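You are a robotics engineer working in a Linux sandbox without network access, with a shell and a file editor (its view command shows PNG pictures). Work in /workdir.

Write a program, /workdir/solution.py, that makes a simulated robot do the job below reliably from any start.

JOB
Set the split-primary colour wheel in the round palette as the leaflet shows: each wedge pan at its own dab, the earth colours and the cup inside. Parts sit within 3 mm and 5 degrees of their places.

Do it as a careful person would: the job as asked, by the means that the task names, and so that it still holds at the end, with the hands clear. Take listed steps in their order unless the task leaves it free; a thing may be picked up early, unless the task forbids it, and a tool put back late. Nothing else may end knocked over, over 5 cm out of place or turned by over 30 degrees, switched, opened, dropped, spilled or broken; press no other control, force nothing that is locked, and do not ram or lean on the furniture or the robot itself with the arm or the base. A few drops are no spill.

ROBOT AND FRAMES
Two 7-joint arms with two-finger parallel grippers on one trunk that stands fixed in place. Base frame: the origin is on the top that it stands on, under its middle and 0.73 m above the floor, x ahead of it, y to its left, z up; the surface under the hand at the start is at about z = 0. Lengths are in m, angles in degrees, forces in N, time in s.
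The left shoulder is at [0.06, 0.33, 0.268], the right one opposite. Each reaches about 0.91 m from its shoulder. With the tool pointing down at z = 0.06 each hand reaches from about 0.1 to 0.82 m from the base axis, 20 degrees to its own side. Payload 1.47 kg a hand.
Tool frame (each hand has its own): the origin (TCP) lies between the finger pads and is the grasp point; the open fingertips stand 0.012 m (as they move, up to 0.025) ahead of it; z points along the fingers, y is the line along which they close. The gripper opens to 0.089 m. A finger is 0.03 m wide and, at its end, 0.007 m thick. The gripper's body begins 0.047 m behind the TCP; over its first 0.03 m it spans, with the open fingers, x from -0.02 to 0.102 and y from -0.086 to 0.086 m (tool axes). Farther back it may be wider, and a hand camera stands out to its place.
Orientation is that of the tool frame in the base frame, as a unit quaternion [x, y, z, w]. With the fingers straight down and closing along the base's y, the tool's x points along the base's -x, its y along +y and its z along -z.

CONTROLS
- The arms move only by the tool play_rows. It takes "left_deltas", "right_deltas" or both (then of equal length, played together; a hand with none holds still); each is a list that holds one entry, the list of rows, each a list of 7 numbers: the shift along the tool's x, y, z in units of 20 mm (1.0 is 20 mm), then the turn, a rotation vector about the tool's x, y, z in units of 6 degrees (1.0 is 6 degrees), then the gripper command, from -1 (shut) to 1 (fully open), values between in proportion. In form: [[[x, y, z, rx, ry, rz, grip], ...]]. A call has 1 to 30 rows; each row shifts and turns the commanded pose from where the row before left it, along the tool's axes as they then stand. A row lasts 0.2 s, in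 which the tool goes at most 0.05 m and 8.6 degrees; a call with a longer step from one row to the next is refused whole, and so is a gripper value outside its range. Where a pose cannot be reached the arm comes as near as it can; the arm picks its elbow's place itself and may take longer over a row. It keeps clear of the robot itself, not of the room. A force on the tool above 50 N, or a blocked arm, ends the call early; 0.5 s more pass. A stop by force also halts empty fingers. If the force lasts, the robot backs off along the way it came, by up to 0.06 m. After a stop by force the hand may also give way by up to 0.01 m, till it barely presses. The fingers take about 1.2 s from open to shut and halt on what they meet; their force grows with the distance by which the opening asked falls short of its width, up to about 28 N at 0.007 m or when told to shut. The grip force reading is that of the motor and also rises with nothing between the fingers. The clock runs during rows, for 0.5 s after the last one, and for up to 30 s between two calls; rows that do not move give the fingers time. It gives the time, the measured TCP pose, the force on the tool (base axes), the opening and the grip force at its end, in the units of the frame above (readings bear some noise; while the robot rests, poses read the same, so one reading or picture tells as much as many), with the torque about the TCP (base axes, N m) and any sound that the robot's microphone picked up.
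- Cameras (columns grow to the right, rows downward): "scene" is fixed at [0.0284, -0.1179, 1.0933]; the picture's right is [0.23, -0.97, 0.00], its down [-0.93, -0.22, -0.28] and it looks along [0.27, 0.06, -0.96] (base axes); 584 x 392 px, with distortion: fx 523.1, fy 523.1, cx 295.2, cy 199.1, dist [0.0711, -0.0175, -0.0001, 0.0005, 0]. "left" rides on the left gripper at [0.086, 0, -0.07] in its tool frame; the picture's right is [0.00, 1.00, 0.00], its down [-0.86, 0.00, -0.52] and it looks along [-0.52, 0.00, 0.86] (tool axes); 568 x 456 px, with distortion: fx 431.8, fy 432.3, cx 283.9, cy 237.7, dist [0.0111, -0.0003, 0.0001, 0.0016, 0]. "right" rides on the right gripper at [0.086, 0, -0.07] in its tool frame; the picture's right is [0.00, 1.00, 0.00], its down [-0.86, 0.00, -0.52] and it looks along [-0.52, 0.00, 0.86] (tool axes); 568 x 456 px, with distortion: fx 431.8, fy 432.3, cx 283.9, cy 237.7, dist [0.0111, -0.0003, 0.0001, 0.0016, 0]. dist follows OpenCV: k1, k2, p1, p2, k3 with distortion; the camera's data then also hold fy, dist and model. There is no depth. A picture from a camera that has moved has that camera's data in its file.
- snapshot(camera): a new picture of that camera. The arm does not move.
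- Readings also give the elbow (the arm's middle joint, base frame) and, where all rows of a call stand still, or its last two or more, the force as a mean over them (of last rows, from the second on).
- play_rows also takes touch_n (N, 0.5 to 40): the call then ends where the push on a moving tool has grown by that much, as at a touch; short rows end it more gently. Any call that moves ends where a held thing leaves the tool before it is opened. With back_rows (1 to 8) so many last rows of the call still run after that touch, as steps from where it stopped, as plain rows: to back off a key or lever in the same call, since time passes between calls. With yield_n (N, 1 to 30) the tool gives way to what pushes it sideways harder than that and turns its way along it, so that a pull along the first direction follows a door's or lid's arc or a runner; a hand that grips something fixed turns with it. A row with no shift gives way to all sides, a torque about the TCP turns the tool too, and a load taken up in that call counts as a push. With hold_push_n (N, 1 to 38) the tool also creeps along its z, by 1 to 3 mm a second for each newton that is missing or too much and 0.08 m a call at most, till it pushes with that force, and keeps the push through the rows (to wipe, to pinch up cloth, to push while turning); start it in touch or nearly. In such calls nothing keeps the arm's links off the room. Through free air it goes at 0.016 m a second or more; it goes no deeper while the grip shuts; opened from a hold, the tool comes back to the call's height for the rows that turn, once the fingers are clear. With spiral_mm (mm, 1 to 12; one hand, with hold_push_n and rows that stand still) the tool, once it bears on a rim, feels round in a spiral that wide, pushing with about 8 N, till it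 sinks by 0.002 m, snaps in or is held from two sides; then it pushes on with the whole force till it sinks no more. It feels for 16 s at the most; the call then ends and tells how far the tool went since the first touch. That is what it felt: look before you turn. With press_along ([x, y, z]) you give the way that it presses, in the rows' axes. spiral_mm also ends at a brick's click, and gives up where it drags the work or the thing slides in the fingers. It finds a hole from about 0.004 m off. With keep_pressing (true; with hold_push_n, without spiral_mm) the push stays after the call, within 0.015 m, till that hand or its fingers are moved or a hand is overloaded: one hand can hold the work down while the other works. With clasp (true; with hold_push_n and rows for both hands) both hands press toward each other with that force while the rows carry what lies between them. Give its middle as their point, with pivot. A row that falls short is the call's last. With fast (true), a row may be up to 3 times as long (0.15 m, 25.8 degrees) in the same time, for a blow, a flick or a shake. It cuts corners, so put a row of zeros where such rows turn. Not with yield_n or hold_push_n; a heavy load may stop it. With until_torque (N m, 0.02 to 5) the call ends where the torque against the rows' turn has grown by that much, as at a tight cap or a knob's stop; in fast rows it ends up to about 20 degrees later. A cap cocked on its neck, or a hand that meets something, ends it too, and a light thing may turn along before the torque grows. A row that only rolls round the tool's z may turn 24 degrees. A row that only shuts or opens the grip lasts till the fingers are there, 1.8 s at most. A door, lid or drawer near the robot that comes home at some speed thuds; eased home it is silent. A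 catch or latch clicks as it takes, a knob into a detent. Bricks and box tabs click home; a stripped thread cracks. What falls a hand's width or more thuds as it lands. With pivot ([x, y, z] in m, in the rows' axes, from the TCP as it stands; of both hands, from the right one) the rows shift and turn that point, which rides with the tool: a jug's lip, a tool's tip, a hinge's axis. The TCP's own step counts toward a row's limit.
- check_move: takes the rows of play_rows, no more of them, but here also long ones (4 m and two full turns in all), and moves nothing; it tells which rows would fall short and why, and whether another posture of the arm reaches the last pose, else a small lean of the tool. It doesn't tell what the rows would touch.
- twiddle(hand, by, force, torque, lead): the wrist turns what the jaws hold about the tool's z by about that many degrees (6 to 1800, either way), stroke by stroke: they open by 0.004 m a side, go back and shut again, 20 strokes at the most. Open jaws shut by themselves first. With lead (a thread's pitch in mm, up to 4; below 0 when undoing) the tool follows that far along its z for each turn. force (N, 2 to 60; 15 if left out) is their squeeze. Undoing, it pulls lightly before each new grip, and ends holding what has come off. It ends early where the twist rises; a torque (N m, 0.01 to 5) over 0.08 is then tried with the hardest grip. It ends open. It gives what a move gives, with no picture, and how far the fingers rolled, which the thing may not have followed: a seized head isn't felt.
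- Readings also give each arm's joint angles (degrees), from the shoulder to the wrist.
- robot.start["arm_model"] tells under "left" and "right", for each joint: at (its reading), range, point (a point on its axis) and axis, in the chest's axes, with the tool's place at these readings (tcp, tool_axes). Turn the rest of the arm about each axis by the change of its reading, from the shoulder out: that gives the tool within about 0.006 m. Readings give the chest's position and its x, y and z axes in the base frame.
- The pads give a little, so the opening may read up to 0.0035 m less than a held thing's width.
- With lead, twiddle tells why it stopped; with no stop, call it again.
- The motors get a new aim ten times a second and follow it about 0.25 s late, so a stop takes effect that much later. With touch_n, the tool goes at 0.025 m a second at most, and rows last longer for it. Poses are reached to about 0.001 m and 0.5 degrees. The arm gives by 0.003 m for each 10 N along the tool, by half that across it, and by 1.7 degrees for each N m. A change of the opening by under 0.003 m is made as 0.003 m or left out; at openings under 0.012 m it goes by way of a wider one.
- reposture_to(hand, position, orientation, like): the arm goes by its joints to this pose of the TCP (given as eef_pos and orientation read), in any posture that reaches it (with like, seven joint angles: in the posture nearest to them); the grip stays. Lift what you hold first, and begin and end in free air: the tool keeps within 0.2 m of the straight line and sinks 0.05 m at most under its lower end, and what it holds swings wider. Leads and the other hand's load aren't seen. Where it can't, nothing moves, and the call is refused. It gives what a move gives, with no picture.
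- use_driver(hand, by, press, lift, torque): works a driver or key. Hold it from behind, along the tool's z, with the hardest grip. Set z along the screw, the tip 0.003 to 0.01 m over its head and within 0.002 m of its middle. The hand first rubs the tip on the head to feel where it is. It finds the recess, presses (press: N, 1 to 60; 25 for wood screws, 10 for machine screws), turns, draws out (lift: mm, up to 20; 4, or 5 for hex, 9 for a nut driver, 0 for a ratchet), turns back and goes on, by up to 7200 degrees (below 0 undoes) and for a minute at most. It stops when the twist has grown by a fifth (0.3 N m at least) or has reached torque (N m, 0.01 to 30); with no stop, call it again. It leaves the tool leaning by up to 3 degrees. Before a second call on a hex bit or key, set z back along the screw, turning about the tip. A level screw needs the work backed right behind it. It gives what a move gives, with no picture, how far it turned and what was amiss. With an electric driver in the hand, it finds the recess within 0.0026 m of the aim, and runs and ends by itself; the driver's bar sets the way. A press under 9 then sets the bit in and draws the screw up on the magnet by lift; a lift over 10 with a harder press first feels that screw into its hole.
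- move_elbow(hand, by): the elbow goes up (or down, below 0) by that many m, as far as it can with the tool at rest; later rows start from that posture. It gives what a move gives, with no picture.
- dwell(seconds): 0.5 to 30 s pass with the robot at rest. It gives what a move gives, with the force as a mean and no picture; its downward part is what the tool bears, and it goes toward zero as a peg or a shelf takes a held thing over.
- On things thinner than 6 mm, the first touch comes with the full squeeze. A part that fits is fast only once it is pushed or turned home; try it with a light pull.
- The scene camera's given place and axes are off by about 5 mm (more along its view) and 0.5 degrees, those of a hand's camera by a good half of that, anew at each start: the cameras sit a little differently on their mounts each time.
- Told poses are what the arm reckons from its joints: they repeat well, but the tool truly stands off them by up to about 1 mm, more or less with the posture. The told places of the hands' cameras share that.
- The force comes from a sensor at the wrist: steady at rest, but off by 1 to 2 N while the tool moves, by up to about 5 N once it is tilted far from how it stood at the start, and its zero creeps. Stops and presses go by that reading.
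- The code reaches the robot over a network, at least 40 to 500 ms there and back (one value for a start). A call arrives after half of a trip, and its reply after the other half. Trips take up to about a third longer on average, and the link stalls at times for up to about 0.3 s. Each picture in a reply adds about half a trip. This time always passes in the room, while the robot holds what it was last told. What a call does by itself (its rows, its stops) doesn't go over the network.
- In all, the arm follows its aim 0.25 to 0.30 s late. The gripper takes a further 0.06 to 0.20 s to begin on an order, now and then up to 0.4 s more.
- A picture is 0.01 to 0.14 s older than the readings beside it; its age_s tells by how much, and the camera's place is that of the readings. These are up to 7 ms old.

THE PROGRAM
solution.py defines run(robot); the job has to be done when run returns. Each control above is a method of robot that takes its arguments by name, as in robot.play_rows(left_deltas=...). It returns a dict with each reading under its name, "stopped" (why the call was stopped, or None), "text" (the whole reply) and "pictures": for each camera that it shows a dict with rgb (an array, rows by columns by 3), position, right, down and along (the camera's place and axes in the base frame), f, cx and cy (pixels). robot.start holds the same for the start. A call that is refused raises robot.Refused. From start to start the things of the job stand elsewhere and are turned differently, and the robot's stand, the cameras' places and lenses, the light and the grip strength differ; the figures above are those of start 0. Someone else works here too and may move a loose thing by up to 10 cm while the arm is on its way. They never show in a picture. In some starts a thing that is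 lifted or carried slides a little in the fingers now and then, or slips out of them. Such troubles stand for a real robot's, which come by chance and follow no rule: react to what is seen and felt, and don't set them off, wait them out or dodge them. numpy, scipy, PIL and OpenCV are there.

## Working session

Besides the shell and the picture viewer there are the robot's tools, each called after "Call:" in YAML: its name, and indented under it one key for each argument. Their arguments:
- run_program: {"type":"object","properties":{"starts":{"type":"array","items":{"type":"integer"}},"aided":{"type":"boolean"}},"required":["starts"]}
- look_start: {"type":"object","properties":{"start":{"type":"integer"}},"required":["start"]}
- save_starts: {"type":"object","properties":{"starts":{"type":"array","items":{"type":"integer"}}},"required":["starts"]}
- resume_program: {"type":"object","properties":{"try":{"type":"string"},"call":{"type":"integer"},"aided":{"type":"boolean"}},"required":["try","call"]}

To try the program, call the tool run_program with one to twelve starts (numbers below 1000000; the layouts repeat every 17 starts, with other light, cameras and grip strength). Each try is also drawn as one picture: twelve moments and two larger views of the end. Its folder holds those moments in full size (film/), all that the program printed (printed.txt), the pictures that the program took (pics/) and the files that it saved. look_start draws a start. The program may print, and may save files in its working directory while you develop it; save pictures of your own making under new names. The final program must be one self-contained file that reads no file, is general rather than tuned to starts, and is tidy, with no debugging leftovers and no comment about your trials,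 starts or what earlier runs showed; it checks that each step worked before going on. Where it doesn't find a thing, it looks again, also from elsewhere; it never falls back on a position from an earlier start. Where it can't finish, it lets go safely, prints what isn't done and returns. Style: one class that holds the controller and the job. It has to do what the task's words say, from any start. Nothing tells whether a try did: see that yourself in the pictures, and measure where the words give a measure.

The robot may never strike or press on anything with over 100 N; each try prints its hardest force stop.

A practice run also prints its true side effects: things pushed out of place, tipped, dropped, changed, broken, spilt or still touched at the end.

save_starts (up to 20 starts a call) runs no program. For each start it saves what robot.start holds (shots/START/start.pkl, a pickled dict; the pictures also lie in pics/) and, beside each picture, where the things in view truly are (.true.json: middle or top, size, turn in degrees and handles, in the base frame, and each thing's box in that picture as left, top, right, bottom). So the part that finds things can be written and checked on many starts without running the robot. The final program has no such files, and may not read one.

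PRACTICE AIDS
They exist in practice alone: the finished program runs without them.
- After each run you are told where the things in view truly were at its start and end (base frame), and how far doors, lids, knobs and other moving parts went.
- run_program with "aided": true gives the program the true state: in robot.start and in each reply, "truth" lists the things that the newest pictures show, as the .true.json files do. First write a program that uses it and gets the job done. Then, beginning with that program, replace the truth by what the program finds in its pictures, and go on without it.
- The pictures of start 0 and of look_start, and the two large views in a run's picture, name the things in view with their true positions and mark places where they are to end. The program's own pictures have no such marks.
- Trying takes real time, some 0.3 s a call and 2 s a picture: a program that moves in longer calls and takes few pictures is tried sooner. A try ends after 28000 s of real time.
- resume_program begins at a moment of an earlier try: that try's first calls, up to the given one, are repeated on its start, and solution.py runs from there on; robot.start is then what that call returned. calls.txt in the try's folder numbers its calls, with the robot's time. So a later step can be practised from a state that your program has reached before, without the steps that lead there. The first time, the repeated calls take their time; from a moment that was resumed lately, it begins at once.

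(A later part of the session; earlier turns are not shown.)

```bash
cd /workdir && cat src/c_motion.py
```

```text
class ColourWheel:
    """The controller of the two arms, and the job that they do."""

    def __init__(self, robot):
        self.robot = robot
        self.reading = robot.start
        self.arms = {hand: build_arm(robot.start, hand) for hand in HANDS}
        self.aim = {hand: self.tool(hand) for hand in HANDS}
        self.opening = {hand: OPEN for hand in HANDS}
        self.mount = {hand: np.zeros(6) for hand in HANDS}
        self.grey = {hand: np.full(3, 110.0) for hand in HANDS}
        self.random = np.random.default_rng(0)
        self.palette = self.board = self.leaflet = self.held = self.active = self.last_place = None
        self.parts, self.failed, self.blocked = [], [], []

    # ---- readings

    def tool(self, hand):
        return (np.array(self.reading[hand + "_eef_pos"]),
                Rotation.from_quat(self.reading[hand + "_orientation"]).as_matrix())

    def joints(self, hand):
        return np.radians(self.reading[hand + "_joint angles"])

    def width(self, hand):
        return self.reading[hand + "_gripper_width"]

    # ---- free space

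    def room(self):
        """Bench, walls, shelf, leaflet, board and palette; until they are found, a tight cell round the robot."""
        bench = np.array([(0, 0, 1.0, 0)])
        if self.board is None:
            shoulder = self.arms["left"].point[0] * (1, 1, 0)
            cell = [[(0, -1, 0, -.15)], [(-1, 0, 0, -.62)], [(-1, 0, 0, -.24), (0, 0, -1, -.76)],
                    [(-.89, 0, .45, -.34), (0, 0, 1, .27)]]
            return [bench] + [placed_planes(solid, shoulder, np.eye(3)) for solid in cell]
        reach, span = BOARD_HALF
        fixed = [[(0, -1, 0, -.675)], [(-1, 0, 0, -.385)], [(-1, 0, 0, -.01), (0, 0, -1, -.76)],
                 [(1, 0, 0, reach), (-1, 0, 0, reach), (0, 1, 0, span), (0, -1, 0, span), (0, 0, 1, BOARD_TOP)]]
        if self.leaflet:
            leaflet = placed_planes(LEAFLET.planes, self.leaflet.pos, self.leaflet.rot)
        else:
            leaflet = placed_planes(LEAFLET.planes + np.outer((-.14, 0, .1, .1), (0, 0, 0, 1)),
                                    self.board.pos, self.board.rot)
        palette = prism_planes(circle(PALETTE_RADIUS + 0.001, 24), 0, -PALETTE_TOP)
        return ([bench, leaflet, placed_planes(palette, self.palette.pos, np.eye(3))]
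                + [placed_planes(solid, self.board.pos, self.board.rot) for solid in fixed])

    def obstacles(self, without=None):
        return self.room() + [placed_planes(part.shape.planes, part.pos, part.rot)
                              for part in self.parts if part is not without and part is not self.held]

    def tool_gaps(self, balls, pos, rot, without=None):
        """The gap between the tool and everything but the robot, for a batch of poses."""
        return (distance_to(self.obstacles(without), placed(balls[:, :3], pos, rot)) - balls[:, 3]).min(-1)

    def arm_gaps(self, hand, joints, balls):
        """Spare room of each ball, for a batch of postures: the arm's from everything, the tool's from the robot."""
        arm, other = self.arms[hand], HANDS[hand == "left"]
        now, radii = forward(arm, joints), ARM_BALLS[:, 4]
        rest = np.vstack([MAST_BALLS, np.c_[forward(self.arms[other], self.joints(other)).balls[0], radii]])
        tool = placed(balls[:, :3], now.pos, now.rot)
        moving, upper, wrist = arm.link >= 2, arm.link <= 3, arm.link >= 5
        return np.hstack([
            np.minimum(distance_to(self.room(), now.balls[:, moving]) - 0.015,
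                       now.balls[:, moving, 2] - 0.055) - radii[moving],
            ball_gaps(now.balls[:, moving], radii[moving], rest[:, :3], rest[:, 3]) - 0.025,
            ball_gaps(now.balls[:, wrist], radii[wrist], now.balls[:, upper], radii[upper]) - 0.008,
            ball_gaps(tool, balls[:, 3], rest[:, :3], rest[:, 3]) - 0.025,
            ball_gaps(tool, balls[:, 3], now.balls[:, upper], radii[upper]) - 0.025,
            ball_gaps(tool, balls[:, 3], now.balls[:, arm.link == 5], radii[arm.link == 5]) - 0.015])

    def postures(self, hand, ways, rot, balls):
        """For straight ways (a batch of point lists), the best posture at the start of each and its cost."""
        arm = self.arms[hand]
        seeds = np.array([(-swivel, -0.2, swivel, 2.0, roll, 1.2, 0)
                          for swivel in (0, -0.6, 0.6, -1.2, 1.2) for roll in (0, -1.4, 1.4)])
        owner = np.repeat(np.arange(len(ways)), len(seeds))
        toward = ways[owner, 0] - arm.point[0]
        first = np.tile(seeds, (len(ways), 1))
        first[:, 0] += np.arctan2(toward[:, 1], toward[:, 0]) * arm.axis[0, 2]
        first, good = inverse(arm, first, ways[owner, 0], rot[owner], 22, 1.0 * (np.arange(7) != 2))
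        joints, gap = first, self.arm_gaps(hand, first, balls).min(1)
        for k in range(1, ways.shape[1]):
            onward, reached = inverse(arm, joints, ways[owner, k], rot[owner], 5)
            good &= reached & (abs(onward - joints).max(1) < 0.4)
            joints, gap = onward, np.minimum(gap, self.arm_gaps(hand, onward, balls).min(1))
        cost = (0.3 * abs(first[:, 2]) + 0.15 * abs(first[:, 4]) + 0.12 * abs(first - self.joints(hand)).max(1)
                + 40 * np.maximum(0, 0.02 - gap) + 2 * np.maximum(0, 0.7 - first[:, 3]))
        cost = np.where(good & (gap > 0), cost, np.inf).reshape(len(ways), -1)
        return cost.min(1), first.reshape(len(ways), -1, 7)[np.arange(len(ways)), cost.argmin(1)]

    def choose(self, hand, ways, rot, cost, balls):
        """The cheapest of some ways that the arm can follow, as (index, posture, cost), or None."""
        order = np.argsort(cost)[:np.isfinite(cost).sum()]
        best = None
        for batch in np.split(order, range(24, len(order), 24)):
            if not len(batch) or best and best[2] < cost[batch[0]] + 0.4:
                break
            total, joints = self.postures(hand, ways[batch], rot[batch], balls)
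            total += cost[batch]
            k = total.argmin()
            if total[k] < (best[2] if best else np.inf):
                best = batch[k], joints[k], total[k]
        return best

    def travel_gaps(self, hand, joints):
        """Spare room of each ball of the arm, the tool and its load, on a move through free air."""
        balls = gripper_balls(self.width(hand))
        if self.held is not None and hand == self.active:
            corners = placed(self.held.shape.corners, *self.held.in_hand)
            balls = np.vstack([balls, np.c_[corners, np.zeros(len(corners))]])
        now = forward(self.arms[hand], joints)
        centres = placed(balls[:, :3], now.pos, now.rot)
        room = np.minimum(distance_to(self.obstacles(), centres) - 0.008, centres[..., 2] - CRUISE)
        return np.hstack([room - balls[:, 3], self.arm_gaps(hand, joints, balls)])

    def passable(self, hand, first, last, allowed):
        share = np.linspace(0, 1, 6 + int(abs(last - first) @ (40, 40, 30, 30, 15, 15, 8)))[:, None]
        joints = first + share * (last - first)
        pos = forward(self.arms[hand], joints).pos
        return (length(pos - pos[0] - share * (pos[-1] - pos[0])).max() < 0.17
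                and pos[:, 2].min() > min(pos[0, 2], pos[-1, 2]) - 0.04
                and (self.travel_gaps(hand, joints) >= allowed).all())

    def route(self, hand, goal, direct):
        """Postures that lead to the goal along free straight lines in joint space, or None."""
        arm, ends = self.arms[hand], np.array([self.joints(hand), goal])
        at = forward(arm, ends)
        raised = [inverse(arm, ends, at.pos + rise * Z, at.rot, 8)[0] for rise in (0.04, 0.12, 0.25)]
        middle = forward(arm, ends.mean(0))
        raised += [inverse(arm, ends.mean(0), middle.pos + rise * Z, middle.rot, 8)[0] for rise in (0.02, 0.05, 0.12)]
        share, spread = self.random.random((2, 150, 1))
        scattered = ends[0] + share * (goal - ends[0]) + 0.6 * spread * self.random.normal(size=(150, 7))
        nodes = np.clip(np.vstack(raised + [scattered]), *arm.limits)
        nodes = np.vstack([ends, nodes[self.travel_gaps(hand, nodes).min(1) > 0.002][:60]])
        allowed = np.minimum(0, self.travel_gaps(hand, nodes) - 0.003)
        pos = forward(arm, nodes).pos
        cost = 0.4 + length(nodes[:, None] - nodes) + 4 * length(pos[:, None] - pos)
        if not direct:
            cost[0, 1] = cost[1, 0] = np.inf
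        checked = set()
        for _ in range(400):
            onward = dijkstra(cost, indices=1, return_predecessors=True)[1]
            if onward[0] < 0:
                return None
            path = [0]
            while path[-1] != 1:
                a, b = path[-1], onward[path[-1]]
                if (a, b) not in checked and not self.passable(hand, nodes[a], nodes[b], allowed[[a, b]].min(0)):
                    cost[a, b] = cost[b, a] = np.inf
                    break
                checked.add((a, b))
                path.append(b)
            else:
                return nodes[path[1:]]
        return None

    # ---- moves

    def travel(self, hand, joints, pos, rot):
        """Goes through free air to a pose, in the given posture; tells whether it got there."""
        for direct in (True, False, False):
            route = self.route(hand, joints, direct)
            if route is None:
                continue
            at = forward(self.arms[hand], route)
            at.pos[-1], at.rot[-1] = pos, rot
            try:
                for like, *aim in zip(route, at.pos, at.rot):
                    self.reading = self.robot.reposture_to(
                        hand=hand, position=aim[0].tolist(), like=np.degrees(like).tolist(),
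                        orientation=Rotation.from_matrix(aim[1]).as_quat().tolist())
                    self.aim[hand] = self.tool(hand) if self.reading["stopped"] else tuple(aim)
                    if self.reading["stopped"]:
                        return False
                return length(self.tool(hand)[0] - pos) < 0.01
            except self.robot.Refused:
                continue
        return False

    def rows(self, hand, pos, rot, step):
        start, frame = self.aim[hand]
        twist = frame.T @ between(frame, rot)
        count = int(max(length(pos - start) / step, np.degrees(length(twist)) / 6)) + 1
        return [[*((frame @ turn(twist * k / count)).T @ (pos - start) / count / 0.02).tolist(),
                 *(np.degrees(twist) / count / 6).tolist(), float(2 * self.opening[hand] / OPEN - 1)]
                for k in range(count)]

    def move(self, hand, pos, rot=None, step=0.02, **options):
        """Moves the tool along a straight line; tells whether it went all the way."""
        start, frame = self.aim[hand]
        rot = frame if rot is None else rot
        rows = self.rows(hand, pos, rot, max(step, length(pos - start) / 29))
        self.reading = self.robot.play_rows(**{hand + "_deltas": [rows]}, **options)
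        stopped = self.reading["stopped"]
        if not stopped:
            self.aim[hand] = pos, rot
        elif "as was asked" in stopped:
            way = unit(pos - start)
            self.aim[hand] = start + way * (way @ (self.tool(hand)[0] - start)), rot
        else:
            self.aim[hand] = self.tool(hand)
        return not stopped

    def in_reach(self, hand, pos, rot):
        answer = self.robot.check_move(**{hand + "_deltas": [self.rows(hand, pos, rot, 0.02)]})
        return "fall short" not in answer["text"]

    def grip(self, hand, opening):
        self.opening[hand] = float(np.clip(opening, 0, OPEN))
        self.move(hand, self.aim[hand][0])

    def park(self, hand):
        """Takes the hand up in front of its own shoulder, its camera facing the middle of the bench."""
        yaws, heights = (grid.ravel() for grid in np.meshgrid([90, 60, 120], [0.3, 0.25]))
        rot = about(Z, -SIDE[hand] * yaws) @ DOWN
        pos = self.arms[hand].point[0] * (1, 1, 0) + 0.25 * X + heights[:, None] * Z
        best = self.choose(hand, pos[:, None], rot, 0.5 * np.arange(len(pos)), gripper_balls(OPEN))
        return best is not None and self.travel(hand, best[1], pos[best[0]], rot[best[0]])

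    def use(self, hand):
        """Gives the bench to this hand."""
        if self.active not in (None, hand):
            self.park(self.active)
        self.active = hand

    def look(self, hand, target, distance, side=Z):
        """A picture of a point, taken as nearly as may be from the given side; None if it can't be had."""
        self.use(hand)
        yaw, lean, away = (grid.ravel() for grid in np.meshgrid(
            np.arange(0, 360, 20), [23, 10, 0, -12, -25], [distance, distance + 0.06, distance + 0.15]))
        rot = about(Z, yaw) @ DOWN @ about(Y, lean)
        sight = rot @ SIGHT
        pos = target - rot @ CAMERA - away[:, None] * sight
        cost = 3 * length(sight + unit(side)) + 6 * (away - distance) + abs(lean) / 100
        balls = gripper_balls(self.width(hand))
        line = target - np.linspace(0.07, 0.25, 8)[:, None] * sight[:, None]
        columns = np.vstack([np.c_[arm.balls, ARM_BALLS[:, 4]][arm.link <= 1] for arm in self.arms.values()])
        free = ((self.tool_gaps(balls, pos, rot) > 0.02) & (distance_to(self.room(), line).min(1) > 0.005)
                & (ball_gaps(line, 0.015, columns[:, :3], columns[:, 3]).min(1) > 0)
                & ((placed(balls[:, :3], pos, rot)[..., 2] - balls[:, 3]).min(1) > CRUISE + 0.01))
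        best = self.choose(hand, pos[:, None], rot, np.where(free, cost, np.inf), balls)
        if best and self.travel(hand, best[1], pos[best[0]], rot[best[0]]):
            return self.snap(hand)
        return None
```

```bash
cd /workdir && cat src/d_see.py
```

```text
    # ---- pictures

    def snap(self, hand):
        self.reading = self.robot.dwell(seconds=0.5)
        picture = self.robot.snapshot(camera=hand)["pictures"][hand]
        lens = np.array([[picture["f"], 0, picture["cx"] - 0.5],
                         [0, picture.get("fy", picture["f"]), picture["cy"] - 0.5], [0, 0, 1]])
        rgb = np.asarray(picture["rgb"], np.float32)
        maps = cv2.initUndistortRectifyMap(lens, np.array(picture.get("dist", np.zeros(5))), None, lens,
                                           rgb.shape[1::-1], cv2.CV_32FC1)
        rgb = cv2.GaussianBlur(cv2.remap(rgb, *maps, cv2.INTER_LANCZOS4, borderMode=cv2.BORDER_REPLICATE), (0, 0), 0.6)
        axes = Rotation.from_matrix(np.c_[picture["right"], picture["down"], picture["along"]]).as_matrix()
        view = Record(hand=hand, lens=lens, rgb=rgb, told=(np.array(picture["position"]), axes),
                      du=cv2.Sobel(rgb, -1, 1, 0, scale=1 / 8), dv=cv2.Sobel(rgb, -1, 0, 1, scale=1 / 8),
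                      grain=0.8 + 0.012 * cv2.GaussianBlur(rgb.mean(2), (0, 0), 5),
                      clear=np.pad(np.ones(np.subtract(rgb.shape[:2], 8), np.uint8), 4))
        return self.correct(hide(self.correct(view), self.own_body(hand)))

    def correct(self, view):
        """Gives a view its camera's true pose and the colour that the board's grey has in it."""
        pos, rot = view.told
        view.pos, view.rot = pos + rot @ self.mount[view.hand][:3], rot @ turn(self.mount[view.hand][3:])
        if self.board:
            grid = np.mgrid[-.9:.9:20j, -.95:.95:60j, 1:2].reshape(3, -1).T * np.r_[BOARD_HALF, BOARD_TOP]
            pixels = project(view, placed(grid[length(grid) > 0.14], self.board.pos, self.board.rot))[None]
            colours = sample(view.rgb, pixels)[sample(view.clear, pixels) > 0]
            if len(colours) > 40:
                self.grey[view.hand] = np.median(colours, 0) + 2
        view.grey = self.grey[view.hand]
        return view

    def own_body(self, hand):
        """The parts of the robot that may stand in the way of this hand's camera, as corners of solids."""
        cube = np.mgrid[-1:2:2, 0:2, 0:2].reshape(3, -1).T
        tip = np.array([0, self.width(hand) / 2 - 0.0003, fingertip(self.width(hand)) + 0.001])
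        finger = [tip + cube * (.0165, .0085, -.05), tip - 0.01 * Z + cube * (.011, .0145, -.04),
                  tip - 0.034 * Z + cube * (.016, .03, -.03)]
        solids = [placed(box * (1, side, 1), *self.tool(hand)) for box in finger for side in (1, -1)]
        globe = unit(np.mgrid[-2:3, -2:3, -2:3].reshape(3, -1).T)
        balls = [MAST_BALLS]
        for name, arm in self.arms.items():
            balls.append(np.c_[forward(arm, self.joints(name)).balls[0], ARM_BALLS[:, 4] + 0.003])
            solids.append(np.vstack([circle(0.07, 16) + arm.point[0] * (1, 1, 0) + z * Z for z in (0, 0.02)]))
            if name != hand:
                tool = gripper_balls(self.width(name))
                balls.append(np.c_[placed(tool[:, :3], *self.tool(name)), tool[:, 3] + 0.005])
        return solids + [ball[:3] + ball[3] * globe for ball in np.vstack(balls)]

    # ---- finding the palette

    def see_palette(self, view, near, radius):
        """The palette's pose as one view shows it, or None."""
        votes, centre = find_disc(view, near, radius)
        if votes < 0.1:
            return None
        found = fit([view], PALETTE, centre[None], about(Z, [dab_votes(view, centre).argmax()]),
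                    (.006, .005, .004, .003, .002, .001, .0005), (.01, .01, .005, .01, .01, .1))[0]
        return found if found.quality > 0.35 and found.seen > 0.4 else None

    def calibrate(self, sightings):
        """Finds how a hand's camera sits on its mount from (view, palette pose) pairs; gives the palette's pose."""
        rows = []
        for view, seen in sightings:
            found = match(view, PALETTE, seen.pos[None], seen.rot[None], 0.0005)
            good = (found.merit > 0.3) & (found.weight > 0)
            edge = (found.points + found.normal * (found.offset / length(found.normal) ** 2)[:, None] - view.pos)
            rows.append((view.told, (found.points[good] - seen.pos) @ seen.rot,
                         unit(np.cross(edge, found.along))[good] @ view.rot))

        def misses(x):
            pose = np.r_[x[6:8], PALETTE_TOP], turn(x[8] * Z)
            return np.concatenate([((placed(points, *pose) - pos - rot @ x[:3]) @ rot @ turn(x[3:6]) * normals).sum(1)
                                   for (pos, rot), points, normals in rows]
                                  + [np.repeat(x[:6] * np.repeat([0.02, 0.01], 3), 50)]) * 1000

        view, seen = sightings[0]
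        first = np.r_[self.mount[view.hand], seen.pos[:2], between(np.eye(3), seen.rot)[2]]
        best = least_squares(misses, first, loss="soft_l1", f_scale=0.5, x_scale=0.001).x
        self.mount[view.hand] = best[:6]
        return Record(shape=PALETTE, pos=np.r_[best[6:8], PALETTE_TOP], rot=turn(best[8] * Z))

    def find_leaflet(self, views):
        spots = np.array([(ahead, aside, 0) for ahead in (0.165, 0.177) for aside in np.arange(-0.15, 0.15, 0.01)])
        best = max(fit(views, LEAFLET, placed(spots, self.board.pos, self.board.rot),
                       np.tile(self.board.rot, (len(spots), 1, 1)), (.006, .005, .003, .002),
                       (.01, .01, .0002, .001, .02, .03)), key=lambda found: found.quality)
        return best if best.quality > 0.3 else None

    # ---- finding the parts

    def ground(self, points):
        """The height of the bench, the board or the palette under some points."""
        on_board = (abs((points - self.board.pos) @ self.board.rot)[..., :2] < BOARD_HALF).all(-1)
        return np.where(length((points - self.palette.pos)[..., :2]) < PALETTE_RADIUS, PALETTE_TOP, on_board * BOARD_TOP)

    def uncluttered(self, views, but=None):
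        """The views without the leaflet and the parts that are known."""
        solids = [hull(thing, 0.003) for thing in self.parts + [self.leaflet] if thing and thing is not but]
        return [hide(view, solids) for view in views]

    def best_views(self, views, spot, count=3):
        """The views that show a spot best, from different sides."""
        ring = (spot + np.vstack([circle(0.03, 12), circle(0.012, 6)]))[None]
        worth = np.array([sample(view.clear, project(view, ring)).mean() ** 2 * (view.pos - spot)[2]
                          / length(view.pos - spot) ** 2 for view in views])
        rays, chosen = unit(np.array([view.pos for view in views]) - spot), []
        while len(chosen) < count and worth.max() > 0.1:
            chosen.append(worth.argmax())
            worth *= np.minimum(1, 2 * length(rays - rays[chosen[-1]]))
        return [views[k] for k in chosen]

    def rests(self, part):
        """Whether a pose is one in which a part can lie: on something, and not inside it."""
        points = placed(part.shape.edges[:, :3], part.pos, part.rot)
        over_palette = length((points - self.palette.pos)[:, :2]) < PALETTE_RADIUS
        solids = self.obstacles()
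        return (distance_to(solids, points).min() < 0.004 and
                distance_to(solids, points + np.outer(over_palette, Z) * (PALETTE_TOP - RECESS_FLOOR)).min() > -0.004)

    def recognise(self, views, spot, radius):
        """The unknown part that the views show best near a spot, or None."""
        views = self.best_views(self.uncluttered(views), spot)
        if not views:
            return None
        floors = set(self.ground(spot + np.vstack([circle(radius + 0.02, 12), Z])))
        if PALETTE_TOP in floors:
            floors |= {RECESS_FLOOR, RECESS_FLOOR + 0.02}
        fits = search(views, spot, sorted(floors), SHAPES.values(), radius)
        for found in fits:
            if found.score > 0.008 and found.quality > DOUBTFUL and self.rests(found):
                found.colour = paint_of(views, found)
                return found
        return None

    def enlist(self, part):
        """Adds a part and names all parts by their colours; of two that claim one name, the older record goes."""
        parts = [part] + self.parts
        cost = [[1e6 if one.shape.kind != kind else 8 * (one is not part) + (
            12 if one.colour is None or kind == "cup" else colour_miss(one.colour, colour))
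            for kind, _, colour in STEPS.values()] for one in parts]
        self.parts = []
        for row, column in zip(*linear_sum_assignment(cost)):
            if cost[row][column] < 1e6:
                parts[row].name = list(STEPS)[column]
                self.parts.append(parts[row])

    def forget(self, part):
        self.parts = [other for other in self.parts if other is not part]
        self.last_place = part.pos * (1, 1, 0) + 0.025 * Z

    def looks(self, spot, distance, sides):
        """Views of a spot from several sides, by whichever hand can get them."""
        hands = sorted(HANDS, key=lambda hand: length(spot - self.arms[hand].point[0]) - 0.2 * (hand == self.active))
        views = [self.look(hands[0], spot, distance, side) or self.look(hands[1], spot, distance, side)
                 for side in sides]
        return [view for view in views if view]

    def all_round(self, slope, count=3):
        return circle(slope, count) @ about(Z, self.random.uniform(0, 360)) + Z

    def inspect(self, spot):
        """Looks at a spot from close by and enlists what lies there; a part on its side is seen from both ends."""
        views = self.looks(spot, 0.18, self.all_round(0.6))
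        found = self.recognise(views, spot, 0.03)
        if found and abs(found.rot[2, 2]) < 0.6:
            ends = self.looks(found.pos, 0.18, [found.rot[:, 2] + Z, Z - found.rot[:, 2]])
            squarest = sorted(views + ends, key=lambda view: unit(view.pos - found.pos) @ found.rot[:, 2])
            found = self.recognise([squarest[k] for k in {0, len(squarest) // 2, len(squarest) - 1}], found.pos, 0.015)
        if found and found.quality > LIKELY:
            self.enlist(found)

    def detect(self, views, on_palette=False):
        """Enlists the unknown parts that the views show; doubtful ones get a closer look."""
        step, corner = 0.002, self.board.pos + (-0.34, -0.66, 0.022)
        disc = np.vstack([self.palette.pos + circle(PALETTE_RADIUS + 0.003, 32) - drop * Z for drop in (0, 0.015)])
        heat = corner_map([hide(view, [disc]) for view in self.uncluttered(views)], corner, step, (345, 660))
        if on_palette:
            spots = self.palette.pos + np.vstack([0 * Z, circle(0.085, 8)])
            heat[tuple(((spots - corner)[:, :2] / step).astype(int).T)] = 0.3
        doubtful = []
        for _ in range(45):
            if heat.max() < 0.2 or len(self.parts) == len(STEPS):
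                break
            cell = np.unravel_index(heat.argmax(), heat.shape)
            cv2.circle(heat, (int(cell[1]), int(cell[0])), 12, 0, -1)
            found = self.recognise(views, corner + step * np.r_[cell, 0], 0.04)
            if found and found.quality > SURE and found.rot[2, 2] > 0.6:
                self.enlist(found)
                outline = ((hull(found, 0.016) - corner)[:, 1::-1] / step).astype(np.int32)
                cv2.fillConvexPoly(heat, cv2.convexHull(outline), 0)
            elif found:
                doubtful.append(found)
        visited = []
        for found in sorted(doubtful, key=lambda found: -found.quality):
            if len(self.parts) < len(STEPS) and all(length(found.pos - one.pos) > 0.025 for one in self.parts + visited):
                visited.append(found)
                self.inspect(found.pos)

    def survey(self, hand, reach=1.0):
        """Views of this hand's half of the board and of the bench round it."""
        stations = [(-.12, .2, -.2, -.2), (-.12, .45, .1, .3), (.12, .45, -.1, .3), (.14, .2, -.2, -.2)]
        mirror = self.board.rot * (1, SIDE[hand], 1)
        views = [self.look(hand, self.board.pos + mirror @ (x * reach ** 2, y * reach, 0.02), 0.36, mirror @ (*side, 1))
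                 for x, y, *side in stations]
        return [view for view in views if view]

    def track(self, views, part):
        """Renews a part's pose from views of it; tells whether they still show it there."""
        views = self.uncluttered(views, part)
        found = refit(views, part)
        if found.quality < (LIKELY if part.shape.kind == "cup" else SURE) - 0.06 or found.seen < 0.04:
            return False
        part.pos, part.rot = found.pos, found.rot
        return True

    def track_palette(self, view):
        """Renews the palette's pose, and that of what is in it, from a view; tells whether the view shows it."""
        view = self.uncluttered([view])[0]
        found = refit([view], self.palette, (.004, .003, .002, .001, .0005), (.01, .01, .001, 1e-5, 1e-5, .05))
        if found.quality < 0.4 or found.seen < 0.1:
            found = self.see_palette(view, self.palette.pos, 0.13)
            if not found:
                return False
            found.rot = levelling(found.rot[:, 2]) @ found.rot
        change = found.rot @ self.palette.rot.T
        for part in self.parts:
            if part is not self.held and length(part.pos - self.palette.pos) < PALETTE_RADIUS:
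                part.pos, part.rot = found.pos + change @ (part.pos - self.palette.pos), change @ part.rot
        self.palette = found
        return True

    def track_in_hand(self, view):
        """Renews the pose of the held part in the fingers, in which it may have slid or swung."""
        part, (pos, rot) = self.held, self.tool(self.active)
        part.pos, part.rot = pos + rot @ part.in_hand[0], rot @ part.in_hand[1]
        slips = np.array([(x, z, swing) for x in (0, -.005, .005) for z in (0, .005) for swing in (0, -12, 12)])
        fits = fit([view], part.shape, part.pos + slips[:, :2] @ rot[:, ::2].T, about(rot[:, 1], slips[:, 2]) @ part.rot,
                   (.003, .002, .0015, .001, .0007), (.002, .0005, .002, .005, .1, .01), rot)
        best = max(fits, key=lambda found: found.quality - 8 * length(found.pos - part.pos))
        if best.quality > DOUBTFUL:
            part.pos, part.rot = best.pos, best.rot
            part.in_hand = rot.T @ (best.pos - pos), rot.T @ best.rot
```

```bash
cd /workdir && cat src/e_job.py; cat dev/trace.py
```

```text
    # ---- handling

    def place_of(self, name):
        kind, bearing, _ = STEPS[name]
        rot = self.palette.rot @ about(Z, bearing)
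        return self.palette.pos + rot @ (RING[kind], 0, RECESS_FLOOR - PALETTE_TOP + SHAPES[kind].height / 2), rot

    def is_seated(self, part):
        pos, rot = self.place_of(part.name)
        twist = np.cross(part.rot[:, 2], Z) if part.shape.is_round else between(rot, part.rot)
        return length(part.pos - pos) < 0.0022 and part.rot[2, 2] > 0 and np.degrees(length(twist)) < 4

    def upward(self, pos, rot, rise):
        """Straight ways that come down to some tool poses without moving along the line on which the jaws close."""
        way = Z - rot[:, :, 1] * rot[:, 2, 1:2]
        return pos[:, None] + np.linspace(1, 0, 3)[:, None] * (way * (rise / way[:, 2])[:, None])[:, None]

    def plan_seating(self, hand, part, in_hand, width):
        """The way down into a part's place for the hand that holds it so, or None."""
        pos, rot = self.place_of(part.name)
        rot = about(Z, np.arange(0, 360, 15 if part.shape.is_round else 360)) @ rot @ in_hand[1].T
        pos, balls = pos - rot @ in_hand[0], gripper_balls(width + RELEASE)
        gap = self.tool_gaps(balls, pos, rot, part)
        ways = self.upward(pos, rot, HOVER - RECESS_FLOOR)
        best = self.choose(hand, ways, rot, np.where(gap > 0, 300 * np.maximum(0, 0.0025 - gap), np.inf), balls)
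        return best and Record(joints=best[1], way=ways[best[0]], rot=rot[best[0]], cost=best[2])

    def plan_pick(self, part, aside=False):
        """The best hand and hold for a part: one that takes it to its place, else one that leaves it better placed."""
        if part.shape.is_round and abs(part.rot[2, 2]) < 0.99:
            level = unit(np.cross(Z, part.rot[:, 2]))
            part.rot = np.c_[level, np.cross(part.rot[:, 2], level), part.rot[:, 2]]
        options = [hold for hold in holds(part) if not (aside and hold.final)]
        rise = HOVER - min(hull(part, 0)[:, 2].min(), PALETTE_TOP)
        best = None
        for final, most in sorted({(hold.final, hold.most) for hold in options}, reverse=True):
            group = [hold for hold in options if (hold.final, hold.most) == (final, most)]
            cost = np.array([hold.cost for hold in group])
            if best and best.cost < cost.min():
                continue
            pos = placed(np.array([hold.pos for hold in group]), part.pos, part.rot)
            rot = part.rot @ np.array([hold.rot for hold in group])
            ways, spares = self.upward(pos, rot, rise), np.array([0.016, 0.009, 0.005])
            shut = self.tool_gaps(gripper_balls((group[0].least + most) / 2), pos, rot, part)
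            gaps = np.array([np.minimum(shut, self.tool_gaps(gripper_balls(most + spare), ways, rot[:, None], part).min(1))
                             for spare in spares])
            risk = np.where(gaps > 0.001, 400 * np.maximum(0, 0.005 - gaps), np.inf) + 0.008 / spares[:, None]
            for hand in HANDS:
                total = cost + risk.min(0) + length(part.pos - self.arms[hand].point[0]) + 0.1 * (hand != self.active)
                for other, spot, frame in self.failed:
                    total += 6 * (other == hand) * (length(pos - spot) < 0.01) * (length(between(frame, rot)) < 0.3)
                if final:
                    for side in [0] if part.shape.is_round else [1, -1]:
                        alike = [k for k, hold in enumerate(group) if side * hold.rot[0, 1] >= 0]
                        hold = group[alike[0]]
                        seating = self.plan_seating(hand, part, (-hold.rot.T @ hold.pos, hold.rot.T), most)
                        total[alike] += seating.cost if seating else np.inf
                total[total > (best.cost if best else np.inf)] = np.inf
                found = self.choose(hand, ways, rot, total, gripper_balls(most + 0.016))
                if found and not (best and best.cost < found[2]):
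                    k = found[0]
                    best = Record(hand=hand, hold=group[k], joints=found[1], cost=found[2], way=ways[k], rot=rot[k],
                                  opening=most + spares[risk[:, k].argmin()])
        return best

    def plan_setting_down(self, up):
        """The way down to a free, level spot at which the held part's given axis points up, or None."""
        hand, part = self.active, self.held
        spots = placed(np.mgrid[-.24:.27:.03, -.6:.61:.03, 0:1].reshape(3, -1).T, self.board.pos, self.board.rot)
        ground = self.ground(spots[:, None] + circle(0.05, 12))
        spots = (spots + ground[:, :1] * Z)[(np.ptp(ground, axis=1) == 0) & (ground[:, 0] < PALETTE_TOP)]
        others = np.array([one.pos for one in self.parts if one is not part] + self.blocked + [self.palette.pos])
        space = length((spots[:, None] - others)[..., :2]).min(1)
        reach = length((spots - self.arms[hand].point[0])[:, :2])
        cost = (25 * np.maximum(0, 0.11 - space) + 15 * np.maximum(0, abs(reach - 0.39) - 0.07)
                + 12 * np.maximum(0, 0.13 - distance_to(self.room(), spots + 0.15 * Z))
                + length(spots - self.tool(hand)[0]) + length(spots - self.palette.pos))
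        chosen = [k for k in np.argsort(cost) if space[k] > 0.075][:20]
        level = levelling(part.in_hand[1] @ up @ DOWN) @ DOWN
        depth = (placed(part.shape.corners, *part.in_hand) @ level[2]).min()
        rot = np.tile(about(Z, np.arange(0, 360, 20)) @ level, (len(chosen), 1, 1))
        pos = np.repeat(spots[chosen], 18, 0) - rot @ part.in_hand[0] * (1, 1, 0) - depth * Z
        ways = self.upward(pos, rot, HOVER - np.repeat(spots[chosen, 2], 18))
        balls = gripper_balls(min(OPEN, self.width(hand) + 0.02))
        free = self.tool_gaps(balls, ways, rot[:, None]).min(1) > 0.001
        best = self.choose(hand, ways, rot, np.where(free, np.repeat(cost[chosen], 18), np.inf), balls)
        return best and Record(joints=best[1], way=ways[best[0]], rot=rot[best[0]])

    def lower(self, hand, pos, step=0.005):
        """Feels its way to a point; gives how far short of it the tool stays, and the force that it met."""
        calm = np.array(self.reading[hand + "_force"])
        for _ in range(3):
            before = self.tool(hand)[0]
            if self.move(hand, pos, step=step, touch_n=5) or "as was asked" not in self.reading["stopped"]:
                break
            if length(self.reading[hand + "_force"] - calm) > 2 or length(self.tool(hand)[0] - before) < 0.001:
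                break
            step = min(step, 0.001)
        return length(self.aim[hand][0] - pos), self.reading[hand + "_force"] - calm

    def still_held(self):
        """Whether the part is in the fingers; if it has left them, it is to be looked for under them."""
        if self.held and self.width(self.active) < self.opening[self.active] + 0.003:
            self.held.pos = self.tool(self.active)[0]
            self.forget(self.held)
            self.held = None
        return self.held is not None

    def rise(self, hand):
        """Lifts the tool, with its load, clear of everything that lies on the bench."""
        pos, rot = self.aim[hand]
        balls = gripper_balls(self.width(hand))
        lowest = (placed(balls[:, :3], pos, rot)[:, 2] - balls[:, 3]).min()
        if self.held:
            lowest = min(lowest, placed(placed(self.held.shape.corners, *self.held.in_hand), pos, rot)[:, 2].min())
        if lowest < HOVER - 0.004:
            self.move(hand, self.upward(pos[None], rot[None], np.array([HOVER - lowest]))[0, 0], step=0.012)

    def pick(self, part, plan):
        """Takes a part up, after a last look at it from just above; tells whether it is in the hand."""
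        hand, hold = plan.hand, plan.hold
        self.use(hand)
        self.failed.append((hand, plan.way[-1], plan.rot))
        self.grip(hand, plan.opening)
        if not self.travel(hand, plan.joints, plan.way[0], plan.rot):
            return False
        before = part.rot
        if not self.track([self.snap(hand)], part):
            self.failed.pop()
            self.forget(part)
            return False
        if min(before[2, 2], part.rot[2, 2]) > 0.996:
            part.rot = levelling(part.rot[:, 2]) @ part.rot
            flat = self.ground(part.pos) + part.shape.height / 2
            part.pos[2] = flat if abs(part.pos[2] - flat) < 0.003 else part.pos[2]
        pos, rot = part.pos + part.rot @ hold.pos, part.rot @ hold.rot
        above = pos + 0.6 * (plan.way[0] - plan.way[-1])
        if not (self.in_reach(hand, pos, rot) and self.move(hand, above, rot, touch_n=8)):
            return False
        if self.lower(hand, pos)[0] < 0.002:
            self.grip(hand, hold.least - SQUEEZE)
            if hold.least - 0.004 < self.width(hand) < hold.most + 0.003:
                tool_pos, tool_rot = self.tool(hand)
                part.in_hand = tool_rot.T @ (part.pos - tool_pos) * (1, 0, 1), hold.rot.T
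                self.held = part
                self.rise(hand)
                return self.still_held() and bool(self.failed.pop())
            self.grip(hand, plan.opening)
        self.rise(hand)
        self.forget(part)
        return False

    def release(self, spare):
        """Lets the held part go where it stands, draws back and sees how it has come to lie."""
        hand, part = self.active, self.held
        pos, rot = self.tool(hand)
        part.pos, part.rot = pos + rot @ part.in_hand[0], rot @ part.in_hand[1]
        self.grip(hand, self.width(hand) + spare)
        self.held = None
        self.rise(hand)
        return part

    def set_down(self, up):
        """Puts the held part on a free spot with the given axis up, or else as it hangs in the hand."""
        hand = self.active
        for _ in range(4):
            if not self.still_held():
                return
            hanging = self.held.in_hand[1].T @ -Z
            plans = (self.plan_setting_down(unit(up + share * (hanging - up))) for share in (0, 0.15, 0.3, 1))
            plan = next(filter(None, plans), None)
            if not plan:
                break
            if self.travel(hand, plan.joints, plan.way[0], plan.rot) and self.still_held():
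                if self.lower(hand, plan.way[-1] + 0.004 * Z)[0] < 0.005:
                    self.lower(hand, plan.way[-1] - 0.001 * Z, 0.0015)
                    if self.still_held():
                        part = self.release(0.02)
                        self.forget(part)
                        self.inspect(part.pos)
                self.rise(hand)
            if self.held:
                self.blocked.append(plan.way[-1])
        if self.still_held():
            raise RuntimeError("there is no free spot for the " + self.held.name)

    def seat(self):
        """Carries the held part over its place and lowers it in, guided by the camera and by touch."""
        hand, part = self.active, self.held
        arrived = False
        for _ in range(5):
            if not arrived:
                plan = self.plan_seating(hand, part, part.in_hand, self.width(hand))
                arrived = plan and self.travel(hand, plan.joints, plan.way[0], plan.rot)
            if not (self.still_held() and arrived):
                return
            view = self.snap(hand)
            if not self.still_held():
                return
            self.track_in_hand(view)
            if not self.track_palette(view):
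                view, arrived = self.look(hand, self.palette.pos, 0.36), False
                if view:
                    self.track_palette(view)
                continue
            pos, rot = self.place_of(part.name)
            rot = (levelling(part.rot[:, 2]) @ part.rot if part.shape.is_round else rot) @ part.in_hand[1].T
            pos = pos - rot @ part.in_hand[0]
            if self.tool_gaps(gripper_balls(self.width(hand) + RELEASE), pos, rot) < -0.001:
                return
            if not (self.in_reach(hand, pos, rot) and self.move(hand, pos + (HOVER - RECESS_FLOOR - 0.005) * Z, rot)):
                return
            self.lower(hand, pos + 0.011 * Z)
            for _ in range(3):
                short, force = self.lower(hand, pos - 0.0005 * Z, 0.0015)
                if not self.still_held():
                    return
                if short < 0.0025:
                    return self.confirm(self.release(RELEASE))
                if short > 0.009 or length(force[:2]) < 0.7:
                    break
                nudge = 0.0007 * unit(force * (1, 1, 0))
                pos = pos + nudge
                self.move(hand, self.aim[hand][0] + nudge + 0.001 * Z)
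            self.rise(hand)

    def confirm(self, part):
        """Looks whether a part that was just let go sits in its place; if that is in doubt, looks closer."""
        view = self.snap(self.active)
        self.track_palette(view)
        if not (self.track([view], part) and self.is_seated(part)):
            self.forget(part)
            self.inspect(part.pos)

    def handle(self, part):
        """Takes a part one step on: into its place, upright, or to where it can be got at."""
        plan = self.plan_pick(part)
        if not plan:
            near = [one for one in self.parts if one is not part and length(one.pos - part.pos) < 0.08]
            for part in sorted(near, key=lambda one: length(one.pos - part.pos) + self.is_seated(one)):
                plan = self.plan_pick(part, aside=True)
                if plan:
                    break
        if not plan:
            self.forget(part)
        elif self.pick(part, plan):
            if plan.hold.final:
                self.seat()
            if self.still_held():
                self.rise(plan.hand)
                self.set_down(plan.hold.up)
        self.rise(self.active)

    # ---- the job

    def named(self, name):
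        return next((part for part in self.parts if part.name == name), None)

    def hunt(self, name):
        """Looks for a missing part: round where a part was last lost, then all over the bench."""
        for stage in range(3):
            if stage == 0 and self.last_place is not None:
                views = self.looks(self.last_place, 0.32, self.all_round(0.4))
            else:
                views = [view for hand in HANDS for view in self.survey(hand, 0.8 + 0.2 * stage)]
                views += self.looks(self.palette.pos, 0.28, self.all_round(0.45))
            if views:
                any(map(self.track_palette, self.best_views(views, self.palette.pos)))
                self.detect(views, on_palette=True)
            if self.named(name):
                break
        return self.named(name)

    def set(self, name):
        self.failed, self.blocked = [], []
        for _ in range(14):
            part = self.named(name) or self.hunt(name)
            if not part:
                raise RuntimeError("the %s is nowhere to be seen" % name)
            if self.is_seated(part):
                return
            self.handle(part)
        raise RuntimeError("the %s would not go into its place" % name)

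    def find_palette(self):
        """Raises and parks both hands and finds the palette roughly; gives the views taken."""
        for hand in HANDS:
            pos = self.aim[hand][0]
            self.move(hand, np.r_[pos[:2], max(pos[2], 0.33)])
        for hand in sorted(HANDS, key=lambda hand: -SIDE[hand] * self.aim[hand][0][1]):
            self.park(hand)
        views = [self.snap(hand) for hand in HANDS]
        ahead = np.mean([arm.point[0] for arm in self.arms.values()], 0) * (1, 1, 0) + 0.3 * X
        for hand, aside in (("right", 0), ("left", 0.25), ("right", -0.25), (None, 0)):
            sightings = list(filter(None, (self.see_palette(view, ahead, 0.45) for view in views)))
            if sightings:
                self.palette = max(sightings, key=lambda found: found.score)
                return views
            if hand:
                views += filter(None, [self.look(hand, ahead + aside * Y, 0.42, Z - 0.4 * X)])
        raise RuntimeError("the palette is nowhere to be seen")

    def take_stock(self):
        """Finds the palette, the leaflet and the parts, and calibrates both hand cameras on the palette."""
        views = self.find_palette()
        for hand in HANDS:
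            self.board = Record(pos=self.palette.pos * (1, 1, 0), rot=levelling(self.palette.rot[:, 2]) @ self.palette.rot)
            sides = np.array([(0, .5, 1), (.7, 0, 1), (0, -.3, 1), (-.2, 0, 1)]) * (1, SIDE[hand], 1)
            views += filter(None, [self.look(hand, self.palette.pos, 0.27, side) for side in sides])
            views += self.survey(hand)
            sightings = [(view, self.see_palette(view, self.palette.pos, 0.03)) for view in views if view.hand == hand]
            sightings = [(view, seen) for view, seen in sightings if seen and seen.seen > 1]
            if len(sightings) < 2:
                raise RuntimeError("the %s camera does not show the palette" % hand)
            self.palette = self.calibrate(sightings)
        views = [self.correct(view) for view in views]
        self.leaflet = self.find_leaflet(views)
        self.detect(views)

    def review(self):
        """Looks the finished wheel over from three sides; parts that aren't where they were put are forgotten."""
        views = self.looks(self.palette.pos + 0.01 * Z, 0.28, self.all_round(0.4))
        if any(map(self.track_palette, views)):
            for part in list(self.parts):
                if not self.track(views, part):
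                    self.forget(part)

    def undone(self):
        return [name for name in STEPS if not (self.named(name) and self.is_seated(self.named(name)))]

    def work(self):
        self.take_stock()
        for _ in range(3):
            for name in STEPS:
                self.set(name)
            self.review()
            if not self.undone():
                return

    def finish(self):
        """Sets down whatever is still held, and takes the hands clear."""
        if self.active:
            if self.still_held():
                self.lower(self.active, self.aim[self.active][0] * (1, 1, 0) + 0.03 * Z)
                self.release(0.01)
            self.rise(self.active)
            self.park(self.active)

    def run(self):
        try:
            self.work()
        except (RuntimeError, self.robot.Refused) as trouble:
            print("Stopped:", trouble)
        finally:
            self.finish()
        print("Not done: " + ", ".join(self.undone()) if self.undone() else "The colour wheel is set.")


def run(robot):
    ColourWheel(robot).run()


# ======== development trace
import pickle, sys, time, traceback
np.set_printoptions(precision=1, suppress=True, linewidth=200)
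def run(robot):
    out = open('trace.txt', 'w'); log = []; G = globals(); flags = []
    def say(*a, flag=False):
        line = '%4.0f #%d ' % (s.reading['t'], len(log) - 1) + ' '.join(str(x) for x in a)
        print(line, file=out, flush=True)
        if flag: flags.append(line)
    tilt = lambda r: round(float(np.degrees(np.arccos(np.clip(r[2, 2], -1, 1)))), 1)
    def desc(f): return f and '%s %s t%s q%.2f s%.0f c%s' % (f.shape.kind, f.pos * 1e3, tilt(f.rot), f.quality, f.score * 1e3, None if getattr(f, 'colour', None) is None else f.colour.round())
    class W:
        n = 0
        def __getattr__(w, k):
            f = getattr(robot, k)
            if k in ('start', 'Refused'): return f
            def call(**a):
                try: r = f(**a)
                except robot.Refused as e: say('REFUSED', k, str(e)[:150], flag=True); raise
                W.n += 1
                if k == 'snapshot':
                    p = dict(r['pictures'][a['camera']]); p['rgb'] = cv2.imencode('.png', p['rgb'])[1]
                    tag = [x.name for x in traceback.extract_stack() if x.name in ('find_palette', 'take_stock', 'survey', 'inspect', 'pick', 'seat', 'confirm', 'hunt', 'review', 'set_down')][-1]
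                    snap = lambda t: t and {k: (v.kind if k == 'shape' else pickle.loads(pickle.dumps(v))) for k, v in vars(t).items()}
                    log.append(dict(tag=tag, hand=a['camera'], pic=p, reading={k: v for k, v in s.reading.items() if k not in ('truth', 'pictures')}, truth=r.get('truth'), call=W.n,
                                    state=dict(parts=[snap(t) for t in s.parts], palette=snap(s.palette), board=snap(s.board), leaflet=snap(s.leaflet), held=s.held and s.held.name, mount=dict(s.mount), grey=dict(s.grey))))
                elif k == 'check_move':
                    if 'fall short' in r['text']: say('CHECK', r['text'][:200], flag=True)
                elif r['stopped'] and 'as was asked' not in r['stopped']: say('STOP', k, W.n, r['stopped'][:150], r[(s.active or 'left') + '_eef_pos'], flag=True)
                if 'sound' in str(r.get('text')) or 'heard' in str(r.get('text')): say('SOUND', [l for l in r['text'].split('\n') if 'sound' in l or 'heard' in l], flag=True)
                return r
            return call
    s = ColourWheel(W())
    def wrap(name, after):
        f = getattr(s, name)
        def g(*a, **k):
            t = time.process_time(); pre = s.held and s.held.in_hand, [getattr(x, 'pos', None) for x in a], s.palette
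            r = f(*a, **k); after(r, a, pre, time.process_time() - t); return r
        setattr(s, name, g)
    fit0 = G['fit']; last = []
    def fit1(*a, **k): last[:] = fit0(*a, **k); return list(last)
    G['fit'] = fit1
    wrap('calibrate', lambda r, a, p, t: say('cal', len(a[0]), r.pos * 1e3, round(np.degrees(between(np.eye(3), r.rot)[2]), 2), s.mount[a[0][0][0].hand] * 1e3))
    wrap('find_leaflet', lambda r, a, p, t: say('leaflet', desc(r), flag=not r))
    wrap('recognise', lambda r, a, p, t: say('  rec', (a[1][:2] * 1e3).round(), desc(r)))
    wrap('enlist', lambda r, a, p, t: say('  enlist', getattr(a[0], 'name', None), len(s.parts)))
    wrap('forget', lambda r, a, p, t: say('forget', a[0].name, sys._getframe(2).f_code.co_name, flag=sys._getframe(2).f_code.co_name != 'set_down'))
    wrap('plan_pick', lambda r, a, p, t: say('PLAN', a[0].name, tilt(a[0].rot), r and '%s final %s cost %.1f w %.3f open %.3f tooltilt %.0f up %s' % (r.hand, r.hold.final, r.cost, r.hold.most, r.opening, 180 - tilt(r.rot), r.hold.up), 'cpu %.1f' % t, flag=not r))
    wrap('plan_setting_down', lambda r, a, p, t: say('  spot', r and (r.way[-1] * 1e3, 180 - tilt(r.rot), np.degrees(r.joints).round()), flag=not r))
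    wrap('track', lambda r, a, p, t: say('  track', a[1].name, r, 'q%.2f' % last[0].quality, 'moved', (last[0].pos - p[1][1]) * 1e3, 'tilt', tilt(last[0].rot), *(['off', (a[1].pos - s.place_of(a[1].name)[0]) * 1e3] if length(a[1].pos - s.place_of(a[1].name)[0]) < .02 else [])))
    wrap('track_palette', lambda r, a, p, t: say('  pal', r, 'q%.2f' % last[0].quality, (s.palette.pos - p[2].pos) * 1e3, flag=not r or length(s.palette.pos - p[2].pos) > .003))
    wrap('track_in_hand', lambda r, a, p, t: say('  inhand', 'q%.2f' % max(f.quality for f in last), (s.held.in_hand[0] - p[0][0]) * 1e3, np.degrees(between(p[0][1], s.held.in_hand[1])), s.width(s.active), flag=length(s.held.in_hand[0] - p[0][0]) > .002))
    wrap('lower', lambda r, a, p, t: r[0] > 1e-4 and say('  lower', sys._getframe(2).f_code.co_name, 'short %.1f' % (r[0] * 1e3), r[1], flag=r[0] > .0025))
    wrap('travel', lambda r, a, p, t: r or say('NO TRAVEL', a[0], np.degrees(a[1]).round(), flag=True))
    wrap('look', lambda r, a, p, t: r or say('NO LOOK', a[:2]))
    wrap('pick', lambda r, a, p, t: r or say('NO PICK', a[0].name, s.width(a[1].hand), flag=True))
    try: s.run()
    finally:
        G['fit'] = fit0
        pickle.dump(dict(start={k: v for k, v in robot.start.items() if k != 'pictures'}, log=log), open('log.pkl', 'wb'))
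        print('\n'.join(flags[:14])); print('pics', len(log), 'cpu', round(time.process_time()))
```

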